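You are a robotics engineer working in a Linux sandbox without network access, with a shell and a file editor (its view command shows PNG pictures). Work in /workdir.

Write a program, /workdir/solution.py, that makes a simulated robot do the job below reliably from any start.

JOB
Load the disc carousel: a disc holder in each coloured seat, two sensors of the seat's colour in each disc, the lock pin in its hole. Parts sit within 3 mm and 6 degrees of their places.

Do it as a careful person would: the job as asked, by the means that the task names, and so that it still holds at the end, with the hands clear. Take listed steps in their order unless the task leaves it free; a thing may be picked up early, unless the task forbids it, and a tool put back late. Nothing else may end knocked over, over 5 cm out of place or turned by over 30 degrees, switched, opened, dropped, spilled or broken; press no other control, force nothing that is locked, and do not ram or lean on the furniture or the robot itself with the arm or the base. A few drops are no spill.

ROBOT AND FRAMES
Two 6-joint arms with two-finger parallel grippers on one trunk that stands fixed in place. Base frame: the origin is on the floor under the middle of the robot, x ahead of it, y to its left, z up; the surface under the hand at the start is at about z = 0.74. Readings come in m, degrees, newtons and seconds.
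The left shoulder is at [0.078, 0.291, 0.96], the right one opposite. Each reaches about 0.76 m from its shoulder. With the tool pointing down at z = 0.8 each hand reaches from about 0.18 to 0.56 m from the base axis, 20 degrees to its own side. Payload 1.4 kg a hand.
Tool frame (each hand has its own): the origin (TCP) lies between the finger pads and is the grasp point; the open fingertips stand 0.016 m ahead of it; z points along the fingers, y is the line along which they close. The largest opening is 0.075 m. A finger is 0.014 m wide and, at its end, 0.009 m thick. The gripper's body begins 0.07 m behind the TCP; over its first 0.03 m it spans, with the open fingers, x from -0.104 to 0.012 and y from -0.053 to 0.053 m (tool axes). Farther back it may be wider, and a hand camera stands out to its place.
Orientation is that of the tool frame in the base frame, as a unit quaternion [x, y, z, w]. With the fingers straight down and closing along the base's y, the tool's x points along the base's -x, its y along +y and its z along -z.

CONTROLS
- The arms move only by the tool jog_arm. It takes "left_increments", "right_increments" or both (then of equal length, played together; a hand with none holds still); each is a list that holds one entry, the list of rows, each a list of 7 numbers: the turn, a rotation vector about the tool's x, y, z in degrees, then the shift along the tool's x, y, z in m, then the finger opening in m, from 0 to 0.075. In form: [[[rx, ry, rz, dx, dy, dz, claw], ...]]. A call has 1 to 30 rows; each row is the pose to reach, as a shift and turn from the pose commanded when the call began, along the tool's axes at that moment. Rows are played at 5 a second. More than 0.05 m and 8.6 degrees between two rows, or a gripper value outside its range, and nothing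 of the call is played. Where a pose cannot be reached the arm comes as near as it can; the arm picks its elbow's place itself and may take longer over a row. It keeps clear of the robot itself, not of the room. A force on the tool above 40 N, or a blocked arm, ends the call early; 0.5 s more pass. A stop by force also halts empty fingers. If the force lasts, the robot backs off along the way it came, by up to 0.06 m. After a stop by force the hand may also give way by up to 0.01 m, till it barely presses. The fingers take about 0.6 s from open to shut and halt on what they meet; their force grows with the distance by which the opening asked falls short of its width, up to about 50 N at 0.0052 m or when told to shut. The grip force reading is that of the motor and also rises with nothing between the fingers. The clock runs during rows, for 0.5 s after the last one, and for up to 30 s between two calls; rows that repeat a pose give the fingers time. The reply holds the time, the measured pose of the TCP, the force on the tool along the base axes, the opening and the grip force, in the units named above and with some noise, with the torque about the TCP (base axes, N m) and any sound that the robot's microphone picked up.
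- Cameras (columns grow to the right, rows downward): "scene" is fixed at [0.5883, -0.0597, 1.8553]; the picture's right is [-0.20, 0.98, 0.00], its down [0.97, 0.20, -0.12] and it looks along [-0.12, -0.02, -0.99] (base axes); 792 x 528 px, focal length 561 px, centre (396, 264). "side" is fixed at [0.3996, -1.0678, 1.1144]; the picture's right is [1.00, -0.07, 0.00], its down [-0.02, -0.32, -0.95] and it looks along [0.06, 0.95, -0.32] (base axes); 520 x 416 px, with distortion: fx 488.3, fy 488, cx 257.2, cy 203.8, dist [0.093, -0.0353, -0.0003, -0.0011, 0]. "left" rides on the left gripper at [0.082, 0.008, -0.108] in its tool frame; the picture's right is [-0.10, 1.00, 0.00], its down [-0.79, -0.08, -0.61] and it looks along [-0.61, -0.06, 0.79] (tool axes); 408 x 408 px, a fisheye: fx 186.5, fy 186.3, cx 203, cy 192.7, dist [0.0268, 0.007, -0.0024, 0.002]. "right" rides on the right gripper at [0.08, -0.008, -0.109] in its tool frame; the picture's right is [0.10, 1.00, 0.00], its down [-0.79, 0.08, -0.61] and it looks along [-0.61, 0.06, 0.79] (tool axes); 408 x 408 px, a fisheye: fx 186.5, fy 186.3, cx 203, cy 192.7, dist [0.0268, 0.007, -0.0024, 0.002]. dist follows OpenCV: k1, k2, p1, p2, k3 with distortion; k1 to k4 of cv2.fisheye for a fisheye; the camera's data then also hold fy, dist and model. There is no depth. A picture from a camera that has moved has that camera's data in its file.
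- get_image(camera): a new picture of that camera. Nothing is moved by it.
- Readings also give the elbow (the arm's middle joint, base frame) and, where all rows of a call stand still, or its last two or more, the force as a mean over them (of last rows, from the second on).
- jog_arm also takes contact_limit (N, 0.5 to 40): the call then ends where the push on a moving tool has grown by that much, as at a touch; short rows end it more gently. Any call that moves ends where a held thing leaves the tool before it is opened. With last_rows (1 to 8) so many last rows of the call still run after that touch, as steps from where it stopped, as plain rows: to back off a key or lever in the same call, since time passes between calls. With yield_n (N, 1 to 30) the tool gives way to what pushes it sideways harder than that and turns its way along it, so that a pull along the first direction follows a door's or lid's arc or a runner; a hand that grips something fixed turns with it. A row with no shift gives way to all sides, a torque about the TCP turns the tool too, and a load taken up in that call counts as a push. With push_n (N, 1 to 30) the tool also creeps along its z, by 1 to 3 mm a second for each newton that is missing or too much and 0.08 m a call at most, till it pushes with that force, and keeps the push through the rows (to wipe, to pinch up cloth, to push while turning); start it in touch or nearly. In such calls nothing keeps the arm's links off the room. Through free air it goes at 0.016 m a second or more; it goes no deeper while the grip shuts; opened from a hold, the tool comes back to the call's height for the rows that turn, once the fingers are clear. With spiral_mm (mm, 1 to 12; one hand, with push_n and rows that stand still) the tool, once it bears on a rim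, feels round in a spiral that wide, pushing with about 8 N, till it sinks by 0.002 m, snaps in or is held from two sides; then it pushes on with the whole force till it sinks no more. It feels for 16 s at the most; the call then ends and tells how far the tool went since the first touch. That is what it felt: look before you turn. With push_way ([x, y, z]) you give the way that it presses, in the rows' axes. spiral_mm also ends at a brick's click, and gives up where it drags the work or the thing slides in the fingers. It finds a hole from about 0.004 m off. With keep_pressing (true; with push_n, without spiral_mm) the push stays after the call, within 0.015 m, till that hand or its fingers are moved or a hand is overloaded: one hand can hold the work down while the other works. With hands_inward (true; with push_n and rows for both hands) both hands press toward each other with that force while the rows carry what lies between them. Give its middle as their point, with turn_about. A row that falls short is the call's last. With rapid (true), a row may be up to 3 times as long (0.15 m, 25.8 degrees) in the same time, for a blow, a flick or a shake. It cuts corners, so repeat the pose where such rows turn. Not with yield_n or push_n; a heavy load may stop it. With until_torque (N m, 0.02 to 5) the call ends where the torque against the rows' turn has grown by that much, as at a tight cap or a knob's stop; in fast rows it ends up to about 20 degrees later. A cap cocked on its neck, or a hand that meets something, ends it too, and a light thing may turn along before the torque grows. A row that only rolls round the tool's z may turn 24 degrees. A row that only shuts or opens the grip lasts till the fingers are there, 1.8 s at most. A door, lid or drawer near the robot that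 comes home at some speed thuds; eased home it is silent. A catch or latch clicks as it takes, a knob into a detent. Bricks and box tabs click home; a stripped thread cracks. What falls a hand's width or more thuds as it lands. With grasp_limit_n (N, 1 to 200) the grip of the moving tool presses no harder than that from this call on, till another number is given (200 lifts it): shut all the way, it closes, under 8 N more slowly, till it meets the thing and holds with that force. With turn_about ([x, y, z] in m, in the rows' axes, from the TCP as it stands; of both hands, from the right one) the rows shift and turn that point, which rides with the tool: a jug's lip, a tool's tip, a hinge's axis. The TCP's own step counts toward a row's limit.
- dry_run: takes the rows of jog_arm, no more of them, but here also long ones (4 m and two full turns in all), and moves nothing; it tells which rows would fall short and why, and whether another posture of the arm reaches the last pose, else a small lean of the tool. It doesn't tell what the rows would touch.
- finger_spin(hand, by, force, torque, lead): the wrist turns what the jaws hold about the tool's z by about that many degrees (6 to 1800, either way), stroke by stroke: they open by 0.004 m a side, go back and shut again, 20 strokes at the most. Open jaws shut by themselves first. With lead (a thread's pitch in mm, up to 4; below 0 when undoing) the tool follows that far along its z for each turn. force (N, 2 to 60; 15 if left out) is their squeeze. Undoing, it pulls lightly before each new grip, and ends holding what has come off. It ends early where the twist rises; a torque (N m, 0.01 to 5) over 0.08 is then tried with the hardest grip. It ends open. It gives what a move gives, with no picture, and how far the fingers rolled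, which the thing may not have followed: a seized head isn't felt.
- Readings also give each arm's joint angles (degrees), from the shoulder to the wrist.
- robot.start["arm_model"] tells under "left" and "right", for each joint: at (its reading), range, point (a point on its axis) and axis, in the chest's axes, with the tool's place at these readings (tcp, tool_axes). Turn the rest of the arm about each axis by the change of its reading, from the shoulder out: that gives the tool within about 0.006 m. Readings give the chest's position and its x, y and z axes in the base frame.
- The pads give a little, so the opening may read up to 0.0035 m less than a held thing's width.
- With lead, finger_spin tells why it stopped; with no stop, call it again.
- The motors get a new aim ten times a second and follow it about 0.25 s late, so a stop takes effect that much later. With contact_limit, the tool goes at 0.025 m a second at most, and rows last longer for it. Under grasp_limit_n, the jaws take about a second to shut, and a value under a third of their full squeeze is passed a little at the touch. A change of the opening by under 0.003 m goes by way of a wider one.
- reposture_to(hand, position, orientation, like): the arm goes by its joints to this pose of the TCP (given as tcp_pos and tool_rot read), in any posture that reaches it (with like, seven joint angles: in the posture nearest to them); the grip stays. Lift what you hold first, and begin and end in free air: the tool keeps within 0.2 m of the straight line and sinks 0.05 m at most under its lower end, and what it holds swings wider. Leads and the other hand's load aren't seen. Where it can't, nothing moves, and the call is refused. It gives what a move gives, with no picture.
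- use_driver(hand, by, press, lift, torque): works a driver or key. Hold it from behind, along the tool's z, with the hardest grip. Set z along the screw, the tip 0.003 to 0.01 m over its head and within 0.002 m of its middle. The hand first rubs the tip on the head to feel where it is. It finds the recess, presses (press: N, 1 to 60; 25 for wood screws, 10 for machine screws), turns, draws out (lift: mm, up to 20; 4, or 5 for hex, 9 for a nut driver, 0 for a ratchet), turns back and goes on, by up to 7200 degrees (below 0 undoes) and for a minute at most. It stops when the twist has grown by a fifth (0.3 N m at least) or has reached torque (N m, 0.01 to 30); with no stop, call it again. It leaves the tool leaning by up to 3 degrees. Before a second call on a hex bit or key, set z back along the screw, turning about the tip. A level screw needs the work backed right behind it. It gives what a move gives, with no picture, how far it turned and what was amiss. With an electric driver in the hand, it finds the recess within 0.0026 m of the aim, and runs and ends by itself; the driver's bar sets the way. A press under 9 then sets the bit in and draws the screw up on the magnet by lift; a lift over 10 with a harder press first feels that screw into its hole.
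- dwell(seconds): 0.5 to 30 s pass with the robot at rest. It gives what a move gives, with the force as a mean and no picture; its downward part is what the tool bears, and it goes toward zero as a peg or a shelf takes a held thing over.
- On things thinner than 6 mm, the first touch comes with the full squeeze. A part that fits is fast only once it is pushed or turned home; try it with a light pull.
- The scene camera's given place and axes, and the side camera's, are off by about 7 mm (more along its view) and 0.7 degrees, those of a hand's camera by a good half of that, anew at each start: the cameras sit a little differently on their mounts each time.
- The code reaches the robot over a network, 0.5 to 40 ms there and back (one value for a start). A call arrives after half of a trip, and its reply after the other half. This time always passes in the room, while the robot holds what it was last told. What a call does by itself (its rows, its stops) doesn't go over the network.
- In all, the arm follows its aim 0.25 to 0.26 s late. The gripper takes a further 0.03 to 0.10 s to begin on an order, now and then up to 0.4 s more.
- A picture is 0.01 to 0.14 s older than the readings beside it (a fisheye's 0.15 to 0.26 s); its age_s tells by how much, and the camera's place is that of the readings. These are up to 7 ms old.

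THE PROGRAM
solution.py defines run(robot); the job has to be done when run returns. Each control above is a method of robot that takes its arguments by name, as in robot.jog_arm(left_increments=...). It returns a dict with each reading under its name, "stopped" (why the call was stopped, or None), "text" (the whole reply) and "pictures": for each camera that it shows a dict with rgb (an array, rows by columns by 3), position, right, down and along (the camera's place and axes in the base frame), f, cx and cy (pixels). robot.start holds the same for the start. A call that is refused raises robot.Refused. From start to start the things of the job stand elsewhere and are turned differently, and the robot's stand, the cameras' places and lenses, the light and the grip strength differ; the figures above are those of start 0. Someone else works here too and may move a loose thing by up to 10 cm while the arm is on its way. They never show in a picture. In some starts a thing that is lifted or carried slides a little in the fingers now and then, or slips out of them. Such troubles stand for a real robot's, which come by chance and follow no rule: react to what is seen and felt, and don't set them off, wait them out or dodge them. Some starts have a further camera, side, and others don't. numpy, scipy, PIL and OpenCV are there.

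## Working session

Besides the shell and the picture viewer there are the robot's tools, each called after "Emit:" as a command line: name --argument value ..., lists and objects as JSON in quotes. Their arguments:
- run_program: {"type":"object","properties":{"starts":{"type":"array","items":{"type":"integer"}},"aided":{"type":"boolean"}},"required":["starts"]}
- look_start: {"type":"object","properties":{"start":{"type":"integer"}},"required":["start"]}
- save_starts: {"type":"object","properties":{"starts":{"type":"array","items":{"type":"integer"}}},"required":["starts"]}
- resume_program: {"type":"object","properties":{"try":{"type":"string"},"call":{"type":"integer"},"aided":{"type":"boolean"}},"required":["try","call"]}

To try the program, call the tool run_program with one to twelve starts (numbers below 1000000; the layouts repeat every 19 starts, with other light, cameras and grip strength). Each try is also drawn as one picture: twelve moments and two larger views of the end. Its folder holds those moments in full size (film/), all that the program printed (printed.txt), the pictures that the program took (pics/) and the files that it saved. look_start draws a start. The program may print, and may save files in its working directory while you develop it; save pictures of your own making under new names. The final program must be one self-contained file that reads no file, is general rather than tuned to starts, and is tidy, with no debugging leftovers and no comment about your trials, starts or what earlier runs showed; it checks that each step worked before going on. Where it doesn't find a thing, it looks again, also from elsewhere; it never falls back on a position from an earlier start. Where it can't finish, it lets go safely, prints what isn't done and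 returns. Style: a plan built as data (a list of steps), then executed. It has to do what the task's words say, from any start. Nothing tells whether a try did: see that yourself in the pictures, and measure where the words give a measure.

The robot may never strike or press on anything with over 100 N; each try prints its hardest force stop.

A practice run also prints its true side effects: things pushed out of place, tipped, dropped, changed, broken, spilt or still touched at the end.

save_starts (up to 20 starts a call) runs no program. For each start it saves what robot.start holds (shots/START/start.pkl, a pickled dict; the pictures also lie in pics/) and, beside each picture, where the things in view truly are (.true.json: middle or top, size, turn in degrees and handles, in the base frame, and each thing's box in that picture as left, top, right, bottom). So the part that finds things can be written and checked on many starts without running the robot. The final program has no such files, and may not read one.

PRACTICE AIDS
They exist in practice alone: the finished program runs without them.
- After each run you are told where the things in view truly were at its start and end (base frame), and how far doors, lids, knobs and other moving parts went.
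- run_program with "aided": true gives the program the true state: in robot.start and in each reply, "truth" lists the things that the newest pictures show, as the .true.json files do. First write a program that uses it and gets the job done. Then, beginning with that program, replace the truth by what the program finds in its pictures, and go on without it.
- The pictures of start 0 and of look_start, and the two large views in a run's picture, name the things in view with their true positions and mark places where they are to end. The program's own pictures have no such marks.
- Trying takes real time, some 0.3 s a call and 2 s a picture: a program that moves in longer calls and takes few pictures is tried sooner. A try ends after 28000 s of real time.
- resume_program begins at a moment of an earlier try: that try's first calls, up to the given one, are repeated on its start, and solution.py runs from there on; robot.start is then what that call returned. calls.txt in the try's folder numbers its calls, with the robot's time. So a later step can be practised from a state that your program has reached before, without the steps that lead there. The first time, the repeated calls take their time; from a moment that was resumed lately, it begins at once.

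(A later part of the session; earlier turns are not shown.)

```bash
cd /workdir && cat src/p1_shapes.py src/p2_vision.py
```

```text
"""Load the disc carousel: five disc holders, two sensors in each, then the lock pin.

All work is done in the carousel's frame: origin on the table under its axle, x towards
the purple seat, z up. Lengths are in metres. The motors' readings are some degrees off,
so each arm is calibrated on the coloured seats, and every grasp and every insertion is
aimed with the hand's camera.
"""
from collections import Counter, namedtuple
from dataclasses import dataclass

import cv2
import numpy as np
from scipy import ndimage
from scipy.spatial.transform import Rotation

MM = 0.001
DEG = np.pi / 180
X, Y, Z = np.eye(3)


class Trouble(Exception):
    """A step did not work."""


# ---------------------------------------------------------------- poses

def turn(axis, angle):
    """Rotation matrices about one unit axis."""
    x, y, z = axis
    cross = np.array([[0, -z, y], [z, 0, -x], [-y, x, 0]])
    angle = np.asarray(angle, float)[..., None, None]
    return np.eye(3) + np.sin(angle) * cross + (1 - np.cos(angle)) * (cross @ cross)


def pose(rotation=np.eye(3), position=(0, 0, 0)):
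    position = np.asarray(position, float)
    frames = np.zeros(np.broadcast_shapes(rotation.shape[:-2], position.shape[:-1]) + (4, 4))
    frames[..., :3, :3], frames[..., :3, 3], frames[..., 3, 3] = rotation, position, 1
    return frames


def inverse(frame):
    return np.linalg.inv(frame)


def moved(frame, points):
    """The points of a frame, in its parent frame."""
    return points @ np.swapaxes(frame[..., :3, :3], -1, -2) + frame[..., None, :3, 3]


def lifted(frame, height):
    return pose(position=height * Z) @ frame


def standing(x, y, z=0.0, yaw=0.0):
    return pose(turn(Z, yaw), (x, y, z))


def yaw_of(frame):
    return np.arctan2(frame[1, 0], frame[0, 0])


def levelled(frame, like):
    """A frame with the height and the attitude of another one."""
    return pose(turn(Z, yaw_of(frame @ inverse(like))) @ like[:3, :3], (*frame[:2, 3], like[2, 3]))


def nudge(steps):
    """The frames of (shift, rotation vector) six-vectors."""
    steps = np.asarray(steps, float)
    rotation = Rotation.from_rotvec(steps[..., 3:].reshape(-1, 3)).as_matrix()
    return pose(rotation.reshape(steps.shape[:-1] + (3, 3)), steps[..., :3])


def steps_of(frames):
    """The inverse of nudge."""
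    vectors = Rotation.from_matrix(frames[..., :3, :3].reshape(-1, 3, 3)).as_rotvec()
    return np.concatenate([frames[..., :3, 3], vectors.reshape(frames.shape[:-2] + (3,))], -1)


def pointing(heading, tilt):
    """Tool axes with the fingers down, tilted towards a heading; they close across it."""
    return turn(Z, heading) @ turn(Y, -np.asarray(tilt)) @ np.diag([-1.0, 1.0, -1.0])


def unit(vectors):
    return vectors / (np.linalg.norm(vectors, axis=-1, keepdims=True) + 1e-12)


# ---------------------------------------------------------------- shapes

class Section:
    """A convex cross-section: a box with round corners, cut off at x = flat (all in mm)."""

    def __init__(self, half_x, half_y, corner=0.0, flat=np.inf):
        self.half, self.corner, self.flat = np.array([half_x, half_y]) * MM, corner * MM, flat * MM
        angles = (np.arange(144) + 0.5) * 2.5 * DEG
        points = 1.5 * self.half * np.c_[np.cos(angles), np.sin(angles)]
        for _ in range(2):
            slopes = [self.gap(points + step) - self.gap(points - step) for step in np.eye(2) * 1e-5]
            self.normals = unit(np.stack(slopes, -1))
            for _ in range(30):
                points = points * (1 - self.gap(points) / self.half.max() / 1.5)[:, None]
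        self.points = points

    def gap(self, points):
        """The distance of points from the section; below zero inside it."""
        beyond = np.abs(points[..., :2]) - self.half + self.corner
        u, v = beyond[..., 0], beyond[..., 1]
        box = np.hypot(np.maximum(u, 0), np.maximum(v, 0)) + np.minimum(np.maximum(u, v), 0)
        return np.maximum(box - self.corner, points[..., 0] - self.flat)

    def prism(self, low, high):
        return np.vstack([np.c_[self.points[::4], np.full(36, z)] for z in (low, high)])


def circle(radius, flat=np.inf):
    return Section(radius, radius, radius, flat)


TABLE_HEIGHT = 0.74
PLATE, PLATE_BOTTOM, PLATE_TOP = circle(136.5), 34 * MM, 46 * MM
RING, RING_TOP = circle(37.3), 52 * MM
SEAT, SEAT_DEPTH = circle(29.65, flat=26.35), RING_TOP - PLATE_TOP
SEATS = {colour: standing(0, 0, PLATE_TOP, 72 * DEG * index) @ standing(92 * MM, 0)
         for index, colour in enumerate(("purple", "red", "yellow", "green", "blue"))}
DISC, DISC_HEIGHT = circle(29, flat=25.3), 20 * MM
MARK, MARK_PLACE = Section(1.63, 11.1), standing(24.07 * MM, 0, 20.3 * MM)
SLOT, SLOT_DEPTH = Section(6.25, 14.75, 4.75), 9 * MM
SLOTS = {"inner": standing(-13 * MM, 0, DISC_HEIGHT - SLOT_DEPTH),
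         "outer": standing(13 * MM, 0, DISC_HEIGHT - SLOT_DEPTH)}
LOCK_RING, LOCK_HOLE, LOCK_DEPTH = circle(12.1), circle(8), 24 * MM
LOCK = standing(-116 * MM, 0, PLATE_TOP - LOCK_DEPTH)

# A kind of part: its bulk, the piece of it that is told by colour, and where it is gripped.
Kind = namedtuple("Kind", "name bulk height head head_low head_top grip_height")
DISC_KIND = Kind("disc holder", DISC, DISC_HEIGHT, DISC, 1.5 * MM, DISC_HEIGHT, 18 * MM)
SENSOR_KIND = Kind("sensor", Section(5.5, 14, 3), 36 * MM, Section(5.3, 12.55, 3.5), 21.3 * MM, 36.7 * MM, 26 * MM)
PIN_KIND = Kind("lock pin", circle(11.5), 46 * MM, circle(11.1), 24 * MM, 43.5 * MM, 39 * MM)
FALLEN = circle(23)


def head_of(kind):
    return (kind.head_low + kind.head_top) / 2 * Z


def resting(kind, upright):
    """The frame of a part that stands at the origin, or lies there with its head towards x."""
    return np.eye(4) if upright else pose(turn(Y, 90 * DEG), (-kind.height / 2, 0, kind.bulk.half[0]))


# The parts by colour: kind, number, paint, and hue and saturation against the table's colour.
Sort = namedtuple("Sort", "kind count paint hue saturation")
SORTS = {"black": Sort(DISC_KIND, 5, None, None, None),
         "green": Sort(SENSOR_KIND, 2, (55, 150, 75), 125, 0.55),
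         "blue": Sort(SENSOR_KIND, 2, (55, 105, 205), -138, 0.55),
         "purple": Sort(SENSOR_KIND, 2, (150, 70, 180), -59, 0.40),
         "red": Sort(SENSOR_KIND, 2, (210, 55, 55), 3, 0.95),
         "yellow": Sort(SENSOR_KIND, 2, (235, 180, 45), 36, 0.80),
         "orange": Sort(PIN_KIND, 1, (230, 80, 35), 11, 1.2)}


def similar(colour, other):
    """Whether two colours may be taken for each other."""
    return "black" in (colour, other) or abs(SORTS[colour].hue - SORTS[other].hue) < 20


# Upright prisms that the hands keep clear of: the carousel with its foot, racks and bin.
Obstacle = namedtuple("Obstacle", "section frame top")
STATION = [Obstacle(PLATE, standing(0, 0), PLATE_TOP),
           *[Obstacle(RING, seat, RING_TOP) for seat in SEATS.values()],
           Obstacle(Section(136, 80), standing(0, 0), 12 * MM),
           Obstacle(Section(20, 111), standing(-3 * MM, -292 * MM), 13 * MM),
           Obstacle(Section(20, 111), standing(-95 * MM, -292 * MM), 13 * MM),
           Obstacle(Section(24, 24), standing(91 * MM, -235 * MM), 31 * MM),
           Obstacle(Section(120, 95), standing(395 * MM, 390 * MM), 130 * MM)]


def least_gaps(points, obstacles):
    """The least distance of each set of points from some obstacles, up to 2 cm."""
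    least, low, high = np.full(len(points), 0.02), points.min(1), points.max(1)
    for section, frame, top in obstacles:
        beyond = np.maximum(low - frame[:3, 3], frame[:3, 3] - high)[:, :2].max(1)
        near = (beyond < np.linalg.norm(section.half) + 0.02) & (low[:, 2] < top + 0.02)
        if near.any():
            aside, above = section.gap(moved(inverse(frame), points[near])), points[near, :, 2] - top
            gaps = np.where((aside > 0) & (above > 0), np.hypot(aside, above), np.maximum(aside, above))
            least[near] = np.minimum(least[near], gaps.min(1))
    return least


# A finger's outline along the tool's z: z, near edge, far edge, thickness.
FINGER = MM * np.array([[17, 6.1, -6.2, 2.4], [8, 6.5, -14.2, 3.7], [0, 6.4, -20.3, 5.1],
                        [-10, 6.4, -26.5, 7.0], [-20, 7.1, -32.8, 10.3], [-32, 6.9, -40.7, 15.4],
                        [-44, 7.3, -49.9, 20.1], [-50, 12, -90, 23], [-70, 12, -90, 23]])
# The room that a finger needs, as boxes that reach back from their z.
FINGER_ROOM = MM * np.array([[19.5, 7, -7, 9], [14, 7, -15, 9], [7.5, 7, -31, 9.4], [-4.5, 7, -50, 18],
                             [-18, 7, -72, 18], [-27, 7, -90, 24], [-38, 7, -98, 31]])
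PAD = 10 * MM * Z
WIDEST = 75 * MM


def finger_points(shape, opening):
    """The corners of both fingers, by finger and section."""
    z, near, far, thickness = shape.T
    finger = np.stack([np.c_[x, opening / 2 + y, z] for x in (near, far) for y in (0 * thickness, thickness)], 1)
    return np.stack([finger, finger * (1, -1, 1)])


def finger_gaps(tools, opening, obstacles):
    """For each of some tool frames: about how far the fingers stay from the obstacles' top edges, up to 2 cm."""
    rims = np.vstack([moved(frame, np.c_[section.points, np.full(len(section.points), top - frame[2, 3])])
                      for section, frame, top in obstacles])
    near = (rims > tools[:, :3, 3].min(0) - 0.12) & (rims < tools[:, :3, 3].max(0) + 0.12)
    x, y, z = np.moveaxis(moved(inverse(tools), rims[near.all(1)]), -1, 0)
    y = np.abs(y) - opening / 2
    close = (y > -0.02) & (y < 0.05) & (x < 0.03) & (z < 0.04 + np.minimum(x / 2, 0))
    x, y, z, least = x[close], y[close], z[close], np.full(len(tools), 0.02)
    gaps = [np.max([x - near, far - x, -y, y - thickness, z - tip], 0) for tip, near, far, thickness in FINGER_ROOM]
    np.minimum.at(least, close.nonzero()[0], np.min(gaps, 0))
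    return least


def box_points(low, high, counts):
    axes = [np.linspace(*span) for span in zip(low, high, counts)]
    return MM * np.stack(np.meshgrid(*axes), -1).reshape(-1, 3)


BODY = box_points((-104, -53, -70), (12, 53, -100), (7, 7, 2))
CAMERA_BOX = box_points((-13, -13, -26), (13, 13, 1), (3, 3, 2))


def hand_points(opening, mount):
    return np.vstack([finger_points(FINGER_ROOM, opening).reshape(-1, 3), BODY, moved(mount, CAMERA_BOX)])


# The robot keeps balls on either side of each hand (x, y, z, radius) off its shoulders and their plate.
HAND_BALLS = MM * np.array([[x, side * y, z, radius] for side in (1, -1) for x, y, z, radius in (
    (1, 47, -12, 35), (0, 55, -52, 36), (-88, 53, -54, 38), (-57, 14, -57, 76), (-33, 0, -135, 77), (93, 10, -125, 31))])
TRUNK_CENTRE, TRUNK_HALF, SHOULDER_RADIUS = np.array([0, 0, 0.825]), np.array([0.14, 0.42, 0.025]), 50 * MM
# That plate as the cameras see it, and its front in tiles, with a margin.
TRUNK, TRUNK_TOP = Section(163, 437), 0.859
TRUNK_TILES = [box_points((x - 40, y, 859), (x, y + 25, 859), (2, 2, 1)) for x in (92, 132, 172) for y in range(-450, 450, 25)]


def trunk_gaps(tools, shoulder):
    """For each of some tool frames in the base frame: how much nearer the robot lets it come."""
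    centres = moved(tools, HAND_BALLS[:, :3])
    beyond = np.abs(centres - TRUNK_CENTRE) - TRUNK_HALF
    plate = np.linalg.norm(np.maximum(beyond, 0), axis=-1) + np.minimum(beyond.max(-1), 0)
    joint = np.linalg.norm(centres - shoulder, axis=-1) - SHOULDER_RADIUS
    return (np.minimum(plate, joint) - HAND_BALLS[:, 3]).min(-1)


@dataclass(eq=False)
class Part:
    colour: str
    frame: np.ndarray
    error: float = np.inf
    match: float = 0.0
    view: object = None

    @property
    def kind(self):
        return SORTS[self.colour].kind

    @property
    def upright(self):
        return bool(self.frame[2, 2] > 0.7)

    @property
    def on_table(self):
        return self.solid[:, 2].min() < 3 * MM

    @property
    def solid(self):
        return moved(self.frame, self.kind.bulk.prism(0, self.kind.height))

    @property
    def obstacle(self):
        if self.upright:
            return Obstacle(self.kind.bulk, self.frame, self.solid[:, 2].max())
        return Obstacle(FALLEN, pose(position=self.solid.mean(0)), self.solid[:, 2].max())

    @property
    def head(self):
        return moved(self.frame, head_of(self.kind)[None])[0]

    @property
    def merit(self):
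        return self.match ** 2 / self.error

    def distance(self, other):
        return np.linalg.norm((self.head - other.head)[:2])

    def may_be(self, other):
        """Whether this sighting may be of a part that is known already."""
        doubt = 2 * self.error * (self.colour == other.colour)
        return self.distance(other) < self.kind.bulk.half.min() + other.kind.bulk.half.min() + doubt


# ---------------------------------------------------------------- pictures

def camera_pose(picture):
    axes = np.c_[picture["right"], picture["down"], picture["along"]]
    return pose(Rotation.from_matrix(axes).as_matrix(), picture["position"])


class View:
    """A picture, its camera's pose, and which of its pixels are hidden."""

    def __init__(self, picture, frame):
        self.lens, self.frame, self.located = picture, frame, False
        self.rgb = picture["rgb"].astype(np.float32)
        self.border = np.zeros(self.rgb.shape[:2], np.uint8)
        if picture.get("model") == "fisheye":
            rows, columns = np.indices(self.border.shape)
            self.border[np.hypot(columns - picture["cx"], rows - picture["cy"]) > 1.16 * picture["f"]] = 1
        self.hidden = self.border.copy()

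    def pixels(self, points):
        """Where points given in the camera's frame show."""
        lens, across, depth = self.lens, points[..., :2], points[..., 2:]
        focal = np.array([lens["f"], lens.get("fy", lens["f"])])
        centre = np.array([lens["cx"], lens["cy"]])
        if lens.get("model") != "fisheye":
            return focal * across / np.maximum(depth, MM) + centre - 0.5
        radius = np.hypot(across[..., :1], across[..., 1:]) + 1e-12
        angle = np.minimum(np.arctan2(radius, depth), 1.6)
        return focal * across / radius * angle * np.polyval([*lens["dist"][::-1], 1], angle ** 2) + centre

    def project(self, points):
        return self.pixels((points - self.frame[:3, 3]) @ self.frame[:3, :3])

    def cover(self, solids):
        """A mask of the pixels of convex solids, each given by its corners."""
        mask = np.zeros_like(self.hidden)
        for corners in solids:
            if ((corners - self.frame[:3, 3]) @ self.frame[:3, 2]).max() > 0:
                outline = cv2.convexHull(np.rint(self.project(corners) * 16).astype(np.int32))
                cv2.fillConvexPoly(mask, outline, 1, shift=4)
        return mask

    def sample(self, pixels, hidden):
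        """The colours at pixels, and whether they are in sight."""
        pixels = pixels.astype(np.float32)
        colours = cv2.remap(self.rgb, pixels, None, cv2.INTER_CUBIC)
        return colours, cv2.remap(hidden, pixels, None, cv2.INTER_NEAREST, borderValue=1) == 0

    def plan(self, low, high, height, step):
< truncated lines 351-483 >
... (1 + (offsets / reach) ** 2), 0)
    found = np.flatnonzero(merit.max(1) > 0)
    best = merit[found].argmax(1)
    before, at, after = [fall[found, best + k] for k in (-1, 0, 1)]
    offset = offsets[best] + 0.125 * (before - after) / (before - 2 * at + after - 1e-9)
    pixels = start[found] + offset[:, None] * normals[found]
    return edges[found, 0], pixels, normals[found], seen[:, len(offsets) // 2].sum()


Fit = namedtuple("Fit", "steps information matched seen share")


def fit_edges(sights, spread, reaches):
    """The six-vector, near zero by the given spread, that lays edges on their pictures.

    A sight is a view, its hidden pixels, a function from six-vectors to the edges' frames
    in the camera's frame, and a function from the eye's place in that frame to the edges.
    """
    spread = np.diag(spread) if np.ndim(spread) == 1 else spread
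    state, probes = np.zeros(6), np.vstack([np.zeros(6), 1e-6 * np.eye(6)])
    for reach in reaches:
        traces = []
        for view, hidden, frames, edges in sights:
            frame = frames(spread @ state)
            traces.append(trace(view, hidden, frame, edges(inverse(frame)[:3, 3]), reach))
        for _ in range(3):
            misses = np.hstack([((view.pixels(moved(frames(spread @ state + probes), points))
                                  - pixels) * normals).sum(-1)
                                for (view, _, frames, _), (points, pixels, normals, _) in zip(sights, traces)])
            miss, slopes = misses[0], (misses[1:] - misses[0]) / 1e-6
            tolerance = reach / 4
            weights = 1 / (tolerance ** 2 + miss ** 2) / 4
            information = (slopes * weights) @ slopes.T
            state = state - np.linalg.solve(spread.T @ information @ spread + np.eye(6),
                                            spread.T @ (slopes @ (weights * miss)) + state)
    matched, seen = (np.abs(miss) < 0.8).sum(), sum(traced[3] for traced in traces)
    return Fit(spread @ state, information, matched, seen, matched / max(seen, 1))


def fit_part(sights, colour, frame, spread, reaches, seated=False):
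    """A part's frame fitted to its edges in some views, each given with its hidden pixels.

    The spread is along and about the part's own axes.
    """
    sights = [(view, hidden, lambda steps, relative=inverse(view.frame) @ frame: relative @ nudge(steps),
               lambda eye: part_edges(colour, eye, seated)) for view, hidden, *_ in sights]
    fit = fit_edges(sights, np.array(spread), reaches)
    return frame @ nudge(fit.steps), fit


# ---------------------------------------------------------------- finding things

def peak_of(scores):
    return np.unravel_index(scores.argmax(), scores.shape)


def round_kernel(inner, outer, step):
    span = np.arange(-round(outer / step), round(outer / step) + 1) * step
    radius = np.hypot(span[:, None], span[None, :])
    kernel = ((radius >= inner) & (radius <= outer)).astype(np.float32)
    return kernel / kernel.sum()


def find_seats(view, centre, half, yaws):
    """The carousel's frame, roughly, from where the five coloured rings show."""
    step = 3 * MM
    grid, pixels = view.plan(np.subtract(centre, half), np.add(centre, half), RING_TOP, step)
    colours, seen = view.sample(pixels, view.hidden)
    rings = {}
    for colour in SEATS:
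        tinted = (colours @ tint_of(colour) * seen).astype(np.float32)
        band, inside, outside = [cv2.filter2D(tinted, -1, round_kernel(a * MM, b * MM, step))
                                 for a, b in ((29.5, 37.5), (0, 25), (40, 44))]
        rings[colour] = np.sqrt(np.maximum(band - (inside + outside) / 2, 0))
    best = (-1, None)
    for yaw in yaws:
        scores = sum(ndimage.shift(rings[colour], -(turn(Z, yaw) @ seat[:3, 3])[:2] / step, order=0)
                     for colour, seat in SEATS.items())
        if scores.max() > best[0]:
            best = (scores.max(), standing(*grid[peak_of(scores)][:2], 0, yaw))
    return best[1]


def table_colour(view, hidden):
    """The table's colour in a view."""
    _, pixels = view.plan((-0.17, -0.5), (0.2, 0.5), 0, 8 * MM)
    colours, seen = view.sample(pixels, hidden)
    colours = colours[seen & (colours.min(-1) > 50)]
    if len(colours) < 50:
        return np.array([140.0, 160.0, 175.0])
    warmth = colours[:, 0] / colours[:, 2]
    return np.median(colours[warmth <= np.percentile(warmth, 60)], 0)


def likeness(colours, table, colour):
    """How well pixels agree with a sort of part, or with the table: from 0 to 1."""
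    relative = (np.maximum(colours, 0) + 4) / (table + 4)
    red, green, blue = np.moveaxis(relative, -1, 0)
    brightness = (red + green + blue) / 3
    chroma = ((2 * red - green - blue) / np.sqrt(6) + 1j * (green - blue) / np.sqrt(2)) / brightness
    if colour in ("table", "black"):
        plain = np.clip(3 - np.abs(chroma) / 0.04, 0, 1) * np.clip((brightness - 0.4) / 0.15, 0, 1)
        dark = np.clip((0.9 - brightness) / 0.12, 0, 1) * np.clip(5 - np.abs(chroma) / 0.1, 0, 1)
        return plain if colour == "table" else dark * (1 - plain)
    sort = SORTS[colour]
    off_hue = np.abs(np.angle(chroma * np.exp(-1j * sort.hue * DEG))) / DEG
    leeway = 11 if abs(sort.hue) < 45 else 22
    return np.clip(np.abs(chroma) / sort.saturation * 4 - 1.3, 0, 1) * np.clip(2 - off_hue / leeway, 0, 1)


def within(view, pixels, corners):
    """How far pixels belong to a convex solid: from 0 to 1."""
    outline = cv2.convexHull(view.project(corners).astype(np.float32))[:, 0]
    normals = unit(np.roll(outline, -1, 0) - outline)[:, ::-1] * (1, -1)
    return np.clip(0.5 - (pixels @ normals.T - (outline * normals).sum(1)).max(1, initial=-np.inf), 0, 1)


def overlap(view, hidden, table, colour, frames):
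    """How well a part at each of some frames explains the colours round its head: from 0 to 1."""
    kind, centre = SORTS[colour].kind, Part(colour, frames[0]).head
    half = kind.head.half.max() + 12 * MM
    _, pixels = view.plan(centre[:2] - half, centre[:2] + half, centre[2], half / 20)
    colours, seen = view.sample(pixels, hidden)
    alike = likeness(colours, table, colour)[seen]
    scores = []
    for frame in frames:
        inside = within(view, pixels[seen], moved(frame, kind.head.prism(kind.head_low, kind.head_top)))
        if kind is SENSOR_KIND and (inverse(frame) @ view.frame)[2, 3] < kind.head_low:
            inside *= 1 - within(view, pixels[seen], moved(frame, kind.head.prism(0, kind.head_low)))
        scores.append(np.minimum(inside, alike).sum() / (np.maximum(inside, alike).sum() + 1e-6))
    return np.array(scores) * min(1.0, seen.mean() / 0.6)


def mark_yaw(view, hidden, frame):
    """The yaw at which a disc's white mark and slots show best."""
    yaws = np.arange(0, 360, 4) * DEG
    mark = box_points((23, -9, 20), (24, 9, 20), (2, 7, 1))
    beside = np.vstack([box_points((19, side * 16, 20), (21, side * 17, 20), (2, 2, 1)) for side in (-1, 1)]
                       + [box_points((-23.5, -9, 20), (-25, 9, 20), (2, 5, 1)),
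                          box_points((0, -20, 20), (0, 20, 20), (1, 9, 1))])
    frames = pose(turn(Z, yaws), frame[:3, 3])
    levels = []
    for points in (mark, beside):
        colours, seen = view.sample(view.project(moved(frames, points)), hidden)
        levels.append((colours.min(-1) * seen).sum(1) / np.maximum(seen.sum(1), 4))
    return yaws[np.argmax(levels[0] - levels[1])]


def examine(view, hidden, table, colour, frame):
    """The part that stands about at a frame, fitted to its outline."""
    kind = SORTS[colour].kind
    ray = view.frame[:3, 3] - frame[:3, 3]
    grain, steep = np.linalg.norm(ray) / view.lens["f"], max(unit(ray)[2], 0.05)
    reach, error = np.clip(4 * MM / grain, 2, 6), (grain + (1 - steep) * (1 if view.located else 4) * MM) / steep
    if kind is DISC_KIND:
        frame = standing(*frame[:3, 3], mark_yaw(view, hidden, frame))
        frame, _ = fit_part([(view, hidden)], colour, frame, (4 * MM, 4 * MM, 0, 0, 0, 0), (reach, 2))
        frame = standing(*frame[:3, 3], mark_yaw(view, hidden, frame))
    elif kind is SENSOR_KIND:
        frames = [standing(*frame[:3, 3], yaw) for yaw in np.arange(0, 180, 12) * DEG]
        frame = frames[overlap(view, hidden, table, colour, frames).argmax()]
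    spread = (3 * MM, 3 * MM, 0, 0, 0, 0 if kind is PIN_KIND else 10 * DEG)
    frame, fit = fit_part([(view, hidden)], colour, frame, spread, (reach, 2.5, 2, 1.5))
    return Part(colour, frame, error, overlap(view, hidden, table, colour, [frame])[0] * np.sqrt(fit.share), view)


def bare(view, hidden, table, points):
    """The share of some points at which a view shows the bare table."""
    colours, seen = view.sample(view.project(points)[None], hidden)
    return (likeness(colours, table, "table") * seen).mean()


def vanished(view, hidden, table, part):
    kind = part.kind
    return bare(view, hidden, table, moved(part.frame, kind.head.prism(kind.head_low, kind.head_top) * (0.6, 0.6, 1))) > 0.7


def find_parts(view, hidden, table, colour, low, high):
    """The parts of a colour that stand on the table within a rectangle, with how well each matches."""
    kind, step, rim, parts = SORTS[colour].kind, 2 * MM, 50 * MM, []
    grid, pixels = view.plan(np.subtract(low, rim), np.add(high, rim), head_of(kind)[2], step)
    colours, seen = view.sample(pixels, hidden)
    size, alike = kind.head.half.max(), likeness(colours, table, colour) * seen
    inside, around = round_kernel(0, size, step), round_kernel(size + 6 * MM, size + 16 * MM, step)
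    scores = cv2.GaussianBlur(cv2.filter2D(alike, -1, inside) - cv2.filter2D(alike, -1, around), (0, 0), 1.5)
    scores *= cv2.filter2D(likeness(colours, table, "table") * seen, -1, around) > 0.2
    scores *= ((grid[..., :2] > low) & (grid[..., :2] < high)).all(-1)
    while len(parts) < SORTS[colour].count + 2 and scores.max() > 0.25:
        centre = grid[peak_of(scores)]
        scores[np.linalg.norm(grid - centre, axis=-1) < 1.6 * size] = 0
        parts.append(examine(view, hidden, table, colour, standing(*centre[:2])))
    return parts


def find_blobs(sights, colour, low, high, count=3):
    """Places at any height at which several views agree on a part's colour.

    A sight is a view, its hidden pixels and the table's colour in it.
    """
    step, size = 3 * MM, SORTS[colour].kind.head.half.mean()
    kernels = round_kernel(0, size, step), round_kernel(size + 9 * MM, size + 18 * MM, step)
    heights, grids, scores = np.arange(3, 93, 3) * MM, [], []
    for height in heights:
        score = 0
        for view, hidden, table in sights:
            grid, pixels = view.plan(low, high, height, step)
            colours, seen = view.sample(pixels, hidden)
            alike = likeness(colours, table, colour) * seen
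            inside, around = [cv2.filter2D(alike, -1, kernel) for kernel in kernels]
            score = score + np.maximum(inside - around, 0) / len(sights)
        grids.append(grid)
        scores.append(cv2.GaussianBlur(score, (0, 0), 1))
    grids, scores, blobs = np.array(grids), ndimage.gaussian_filter1d(scores, 1, axis=0, mode="nearest"), []
    while len(blobs) < count and scores.max() > 0.3:
        blobs.append(grids[peak_of(scores)])
        scores[np.linalg.norm((grids - blobs[-1])[..., :2], axis=-1) < 2.5 * size] = 0
    return blobs


def examine_stray(sights, colour, head, obstacles):
    """The part whose head is about at a place, standing or lying on whatever is there."""
    def fitted(frame, reaches):
        tilt = 6 * DEG if kind is DISC_KIND else 0
        spread = np.kron(np.eye(2), frame[:3, :3].T) @ np.diag([5 * MM] * 3 + [tilt, tilt, 10 * DEG])
        return fit_part(sights, colour, frame, spread, reaches)[0]

    def merit(part):
        body = moved(part.frame, kind.head.prism(3 * MM, kind.height / 3) * (0.3, 0.3, 1))
        gap = min(part.solid[:, 2].min(), least_gaps(part.solid[None], obstacles)[0])
        return part.match - np.mean([bare(*sight, body) for sight in sights]) / 2 - min(abs(gap) / (40 * MM), 0.3)

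    kind, parts = SORTS[colour].kind, []
    for upright in (True,) if kind is DISC_KIND else (True, False):
        rotations = turn(Z, np.arange(0, 360, 10) * DEG) @ resting(kind, upright)[:3, :3]
        frames = pose(rotations, head - rotations @ head_of(kind))
        if kind is DISC_KIND:
            frame = fitted(frames[0], (6, 4, 3))
            frames = [standing(*frame[:3, 3], mark_yaw(view, hidden, frame)) for view, hidden, _ in sights]
        else:
            scores = sum(overlap(*sight, colour, frames) for sight in sights)
            frames = frames[[scores.argmax(), scores.argmax() - 18]]
        for frame in frames:
            frame = fitted(frame, (4, 3, 2, 1.5))
            matches = sorted(overlap(*sight, colour, [frame])[0] for sight in sights)
            parts.append(Part(colour, frame, MM, np.mean(matches[-2:])))
    part = max(parts, key=merit)
    if part.solid[:, 2].min() < 4 * MM and abs(part.frame[2, 2] - part.upright) < 0.003:
        part.frame = levelled(part.frame, resting(kind, part.upright))
    return part


def find_backdrop(view):
    """Where the free table ends behind the carousel, at the instruction card: x for each y."""
    hidden = view.hidden | view.cover([PLATE.prism(0, RING_TOP)])
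    grid, pixels = view.plan((0.14, -0.7), (0.5, 0.7), 0, 2 * MM)
    colours, seen = view.sample(pixels, hidden)
    other = seen & (likeness(colours, table_colour(view, hidden), "table") < 0.5)
    other = ndimage.binary_opening(ndimage.binary_closing(other, np.ones((3, 3))), np.ones((10, 45)))
    other[-1] = True
    ends = grid[other.argmax(0), 0, 0]
    middle = np.abs(grid[0, :, 1]) < 0.35
    return grid[0, middle, 1], ndimage.minimum_filter1d(ends, 11)[middle]


def find_floor(view):
    """Where the floor shows beyond the table's near edge, as tiles at the table's height."""
    hidden = view.hidden | view.cover([PLATE.prism(0, RING_TOP)])
    grid, pixels = view.plan((-0.4, -0.45), (-0.1, 0.45), 0, 2 * MM)
    colours, seen = view.sample(pixels, hidden)
    table = likeness(colours, table_colour(view, hidden), "table") * seen
    edge = grid[(table.sum(1) > 0.4 * seen.sum(1)).argmax(), 0, 0]
    return [box_points((-200, y, 0), (2, y + 40, 0), (2, 2, 1)) + edge * X for y in range(-720, 720, 40)]


def locate_carousel(picture):
    """The scene camera's view in the carousel's frame, and that frame in the base frame."""
    table = standing(0, 0, TABLE_HEIGHT)
    view = View(picture, inverse(table) @ camera_pose(picture))
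    rough = find_seats(view, (0.42, 0.0), (0.36, 0.5), np.arange(-180, 180, 3) * DEG)
    relative = inverse(view.frame) @ rough
    sight = (view, view.hidden, lambda steps: relative @ nudge(steps), seat_edges)
    fit = fit_edges([sight], np.array([6 * MM, 6 * MM, 0, 0, 0, 3 * DEG]), (4, 3, 2, 2))
    view.frame = inverse(relative @ nudge(fit.steps))
    return (view, table @ rough @ nudge(fit.steps)) if fit.matched > 120 else None
```

```bash
cd /workdir && sed -n 48,185p src/p2_vision.py
```

```text
    def plan(self, low, high, height, step):
        """A level plane's grid points and their pixels; rows run along x."""
        x, y = [np.arange(a, b, step) for a, b in zip(low, high)]
        grid = np.stack(np.broadcast_arrays(x[:, None], y[None, :], height), -1)
        return grid, self.project(grid)


def hand_solids(tool, opening):
    fingers = finger_points(FINGER, opening)
    pieces = [finger[k:k + 2].reshape(-1, 3) for finger in fingers for k in range(len(FINGER) - 1)]
    return [moved(tool, piece) for piece in pieces + [BODY]]


def ring_solids(colour):
    inner, outer = SEAT.points[::6], RING.points[::6]
    return [moved(SEATS[colour], np.array([(*rim[k - n], z) for rim in (inner, outer) for n in (0, 1)
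                                           for z in (0, SEAT_DEPTH)])) for k in range(len(inner))]


# ---------------------------------------------------------------- edges

# An edge is a row: point, direction along it, direction outward, and the tint that fades outward.
BRIGHT = np.ones(3) / np.sqrt(3)


def tint_of(colour):
    paint = SORTS[colour].paint
    return -BRIGHT if paint is None else unit(paint - np.mean(paint))


def edge_rows(points, along, outward, tint):
    return np.stack(np.broadcast_arrays(points, along, outward, tint), 1)


def level_edges(points, heights, normals, tint):
    outward = np.c_[normals, np.zeros(len(normals))]
    return edge_rows(np.c_[points, heights], np.cross(Z, outward), outward, tint)


def moved_edges(frame, edges):
    edges = edges.copy()
    edges[:, :3] = edges[:, :3] @ frame[:3, :3].T
    edges[:, 0] += frame[:3, 3]
    return edges


def solid_edges(section, low, high, eye, tint):
    """The outline of a prism as it is seen from a point."""
    facing = ((eye[:2] - section.points) * section.normals).sum(1) > 0
    foot, top = [level_edges(section.points, np.full(len(facing), z), section.normals, tint) for z in (low, high)]
    foot[:, 2], top[facing, 2] = -Z, Z
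    edges = [foot[::3][facing[::3]], top[::3][facing[::3] != (eye[2] > high)]]
    heights = np.arange(low + 2 * MM, high - 1.5 * MM, 2.5 * MM)
    for index in np.flatnonzero(facing != np.roll(facing, 1)):
        points = np.c_[np.tile(section.points[index], (len(heights), 1)), heights]
        side = unit(np.cross(np.r_[eye[:2] - section.points[index], 0], Z))
        edges.append(edge_rows(points, Z, side * np.sign(side[:2] @ section.points[index]), tint))
    return np.concatenate(edges)


def pocket_edges(section, low, high, eye, tint):
    """The outline of what is seen of a pocket's floor; the tint is the floor's."""
    near = ((eye[:2] - section.points) * section.normals).sum(1) > 0
    own, other = np.where(near, high, low), np.where(near, low, high)
    through = eye[:2] + (section.points - eye[:2]) * ((eye[2] - other) / (eye[2] - own))[:, None]
    seen = section.gap(through) < -np.where(near, 0.1, 0.05) * (high - low)
    return level_edges(section.points, own, section.normals, tint)[::3][seen[::3]]


def seat_edges(eye):
    """The edges of the five coloured rings and of the black ring round the lock's hole."""
    edges = []
    for colour, seat in SEATS.items():
        local = moved(inverse(seat), eye[None])[0]
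        ring = solid_edges(RING, 5 * MM, 6.4 * MM, local, tint_of(colour))
        floor = pocket_edges(SEAT, 3.6 * MM, 5.5 * MM, local, -tint_of(colour))
        edges.append(moved_edges(seat, np.concatenate([ring, floor])))
    for section, tint in ((LOCK_RING, -BRIGHT), (LOCK_HOLE, BRIGHT)):
        heights = np.full(len(section.points), LOCK_DEPTH + 0.3 * MM)
        edges.append(moved_edges(LOCK, level_edges(section.points, heights, section.normals, tint)[::6]))
    return np.concatenate(edges)


def part_edges(colour, eye, seated=False):
    """The edges of a part in its own frame, for an eye given in that frame."""
    kind = SORTS[colour].kind
    edges = solid_edges(kind.head, kind.head_low, kind.head_top, eye, tint_of(colour))
    if kind is not DISC_KIND:
        return edges
    x, y, z = edges[:, 0].T
    marked = (x > DISC.flat - MM) & (np.abs(y) < 12.5 * MM) & (z > kind.head_low)
    edges = [edges[~marked & ~(seated & (z < kind.head_top))]]
    mark = solid_edges(MARK, 0, 0, moved(inverse(MARK_PLACE), eye[None])[0], BRIGHT)
    edges.append(moved_edges(MARK_PLACE, mark[mark[:, 2, 0] < 0.5]))
    for slot in SLOTS.values():
        local = moved(inverse(slot), eye[None])[0]
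        edges.append(moved_edges(slot, pocket_edges(SLOT, 0.3 * MM, SLOT_DEPTH - 0.8 * MM, local, BRIGHT))[::2])
    return np.concatenate(edges)


def finger_edges(opening):
    """The outline of the fingers as the hand's camera sees it, in the tool frame."""
    heights = np.arange(13, -42, -2.5) * MM
    near, far, thickness = [np.interp(-heights, -FINGER[:, 0], column) for column in FINGER[:, 1:].T]
    outer = np.c_[near, opening / 2 + thickness, heights]
    inner = np.c_[far, np.full(len(far), opening / 2), heights][heights > -28 * MM]
    tip = np.array([[near[0], opening / 2 + 1.2 * MM, FINGER[0, 0]]])
    edges = np.concatenate([edge_rows(outer, np.gradient(outer, axis=0), Y, -BRIGHT),
                            edge_rows(inner, np.gradient(inner, axis=0), -Y, -BRIGHT),
                            edge_rows(tip, Y, Z, -BRIGHT)])
    mirrored = edges.copy()
    mirrored[:, :3, 1] *= -1
    return np.concatenate([edges, mirrored])


def trace(view, hidden, frame, edges, reach):
    """Look across each edge, up to reach pixels, for the fall of its tint.

    The frame is the edges' in the camera's. Gives the edges' points that were found,
    the pixels and normals at which they were, and how many edges were in sight.
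    """
    points = moved(frame, edges[:, 0])
    start = view.pixels(points)
    along, outward = [view.pixels(points + 1e-5 * unit(edges[:, k]) @ frame[:3, :3].T) - start
                      for k in (1, 2)]
    normals = unit(along[:, ::-1] * (1, -1))
    normals *= np.sign((normals * outward).sum(1, keepdims=True))
    offsets = np.arange(-reach - 2, reach + 2.01, 0.25)
    colours, seen = view.sample(start[:, None] + offsets[:, None] * normals[:, None], hidden)
    tinted = (colours * edges[:, None, 3]).sum(-1)
    fall = -4 * ndimage.gaussian_filter1d(tinted, 2.5, axis=1, order=1)
    seen = ndimage.minimum_filter1d(seen.astype(np.uint8), 13, axis=1) > 0
    peaks = (fall >= np.roll(fall, 1, 1)) & (fall >= np.roll(fall, -1, 1)) & (fall > 4) & seen
    merit = np.where(peaks & (np.abs(offsets) <= reach), fall / (1 + (offsets / reach) ** 2), 0)
    found = np.flatnonzero(merit.max(1) > 0)
    best = merit[found].argmax(1)
    before, at, after = [fall[found, best + k] for k in (-1, 0, 1)]
```

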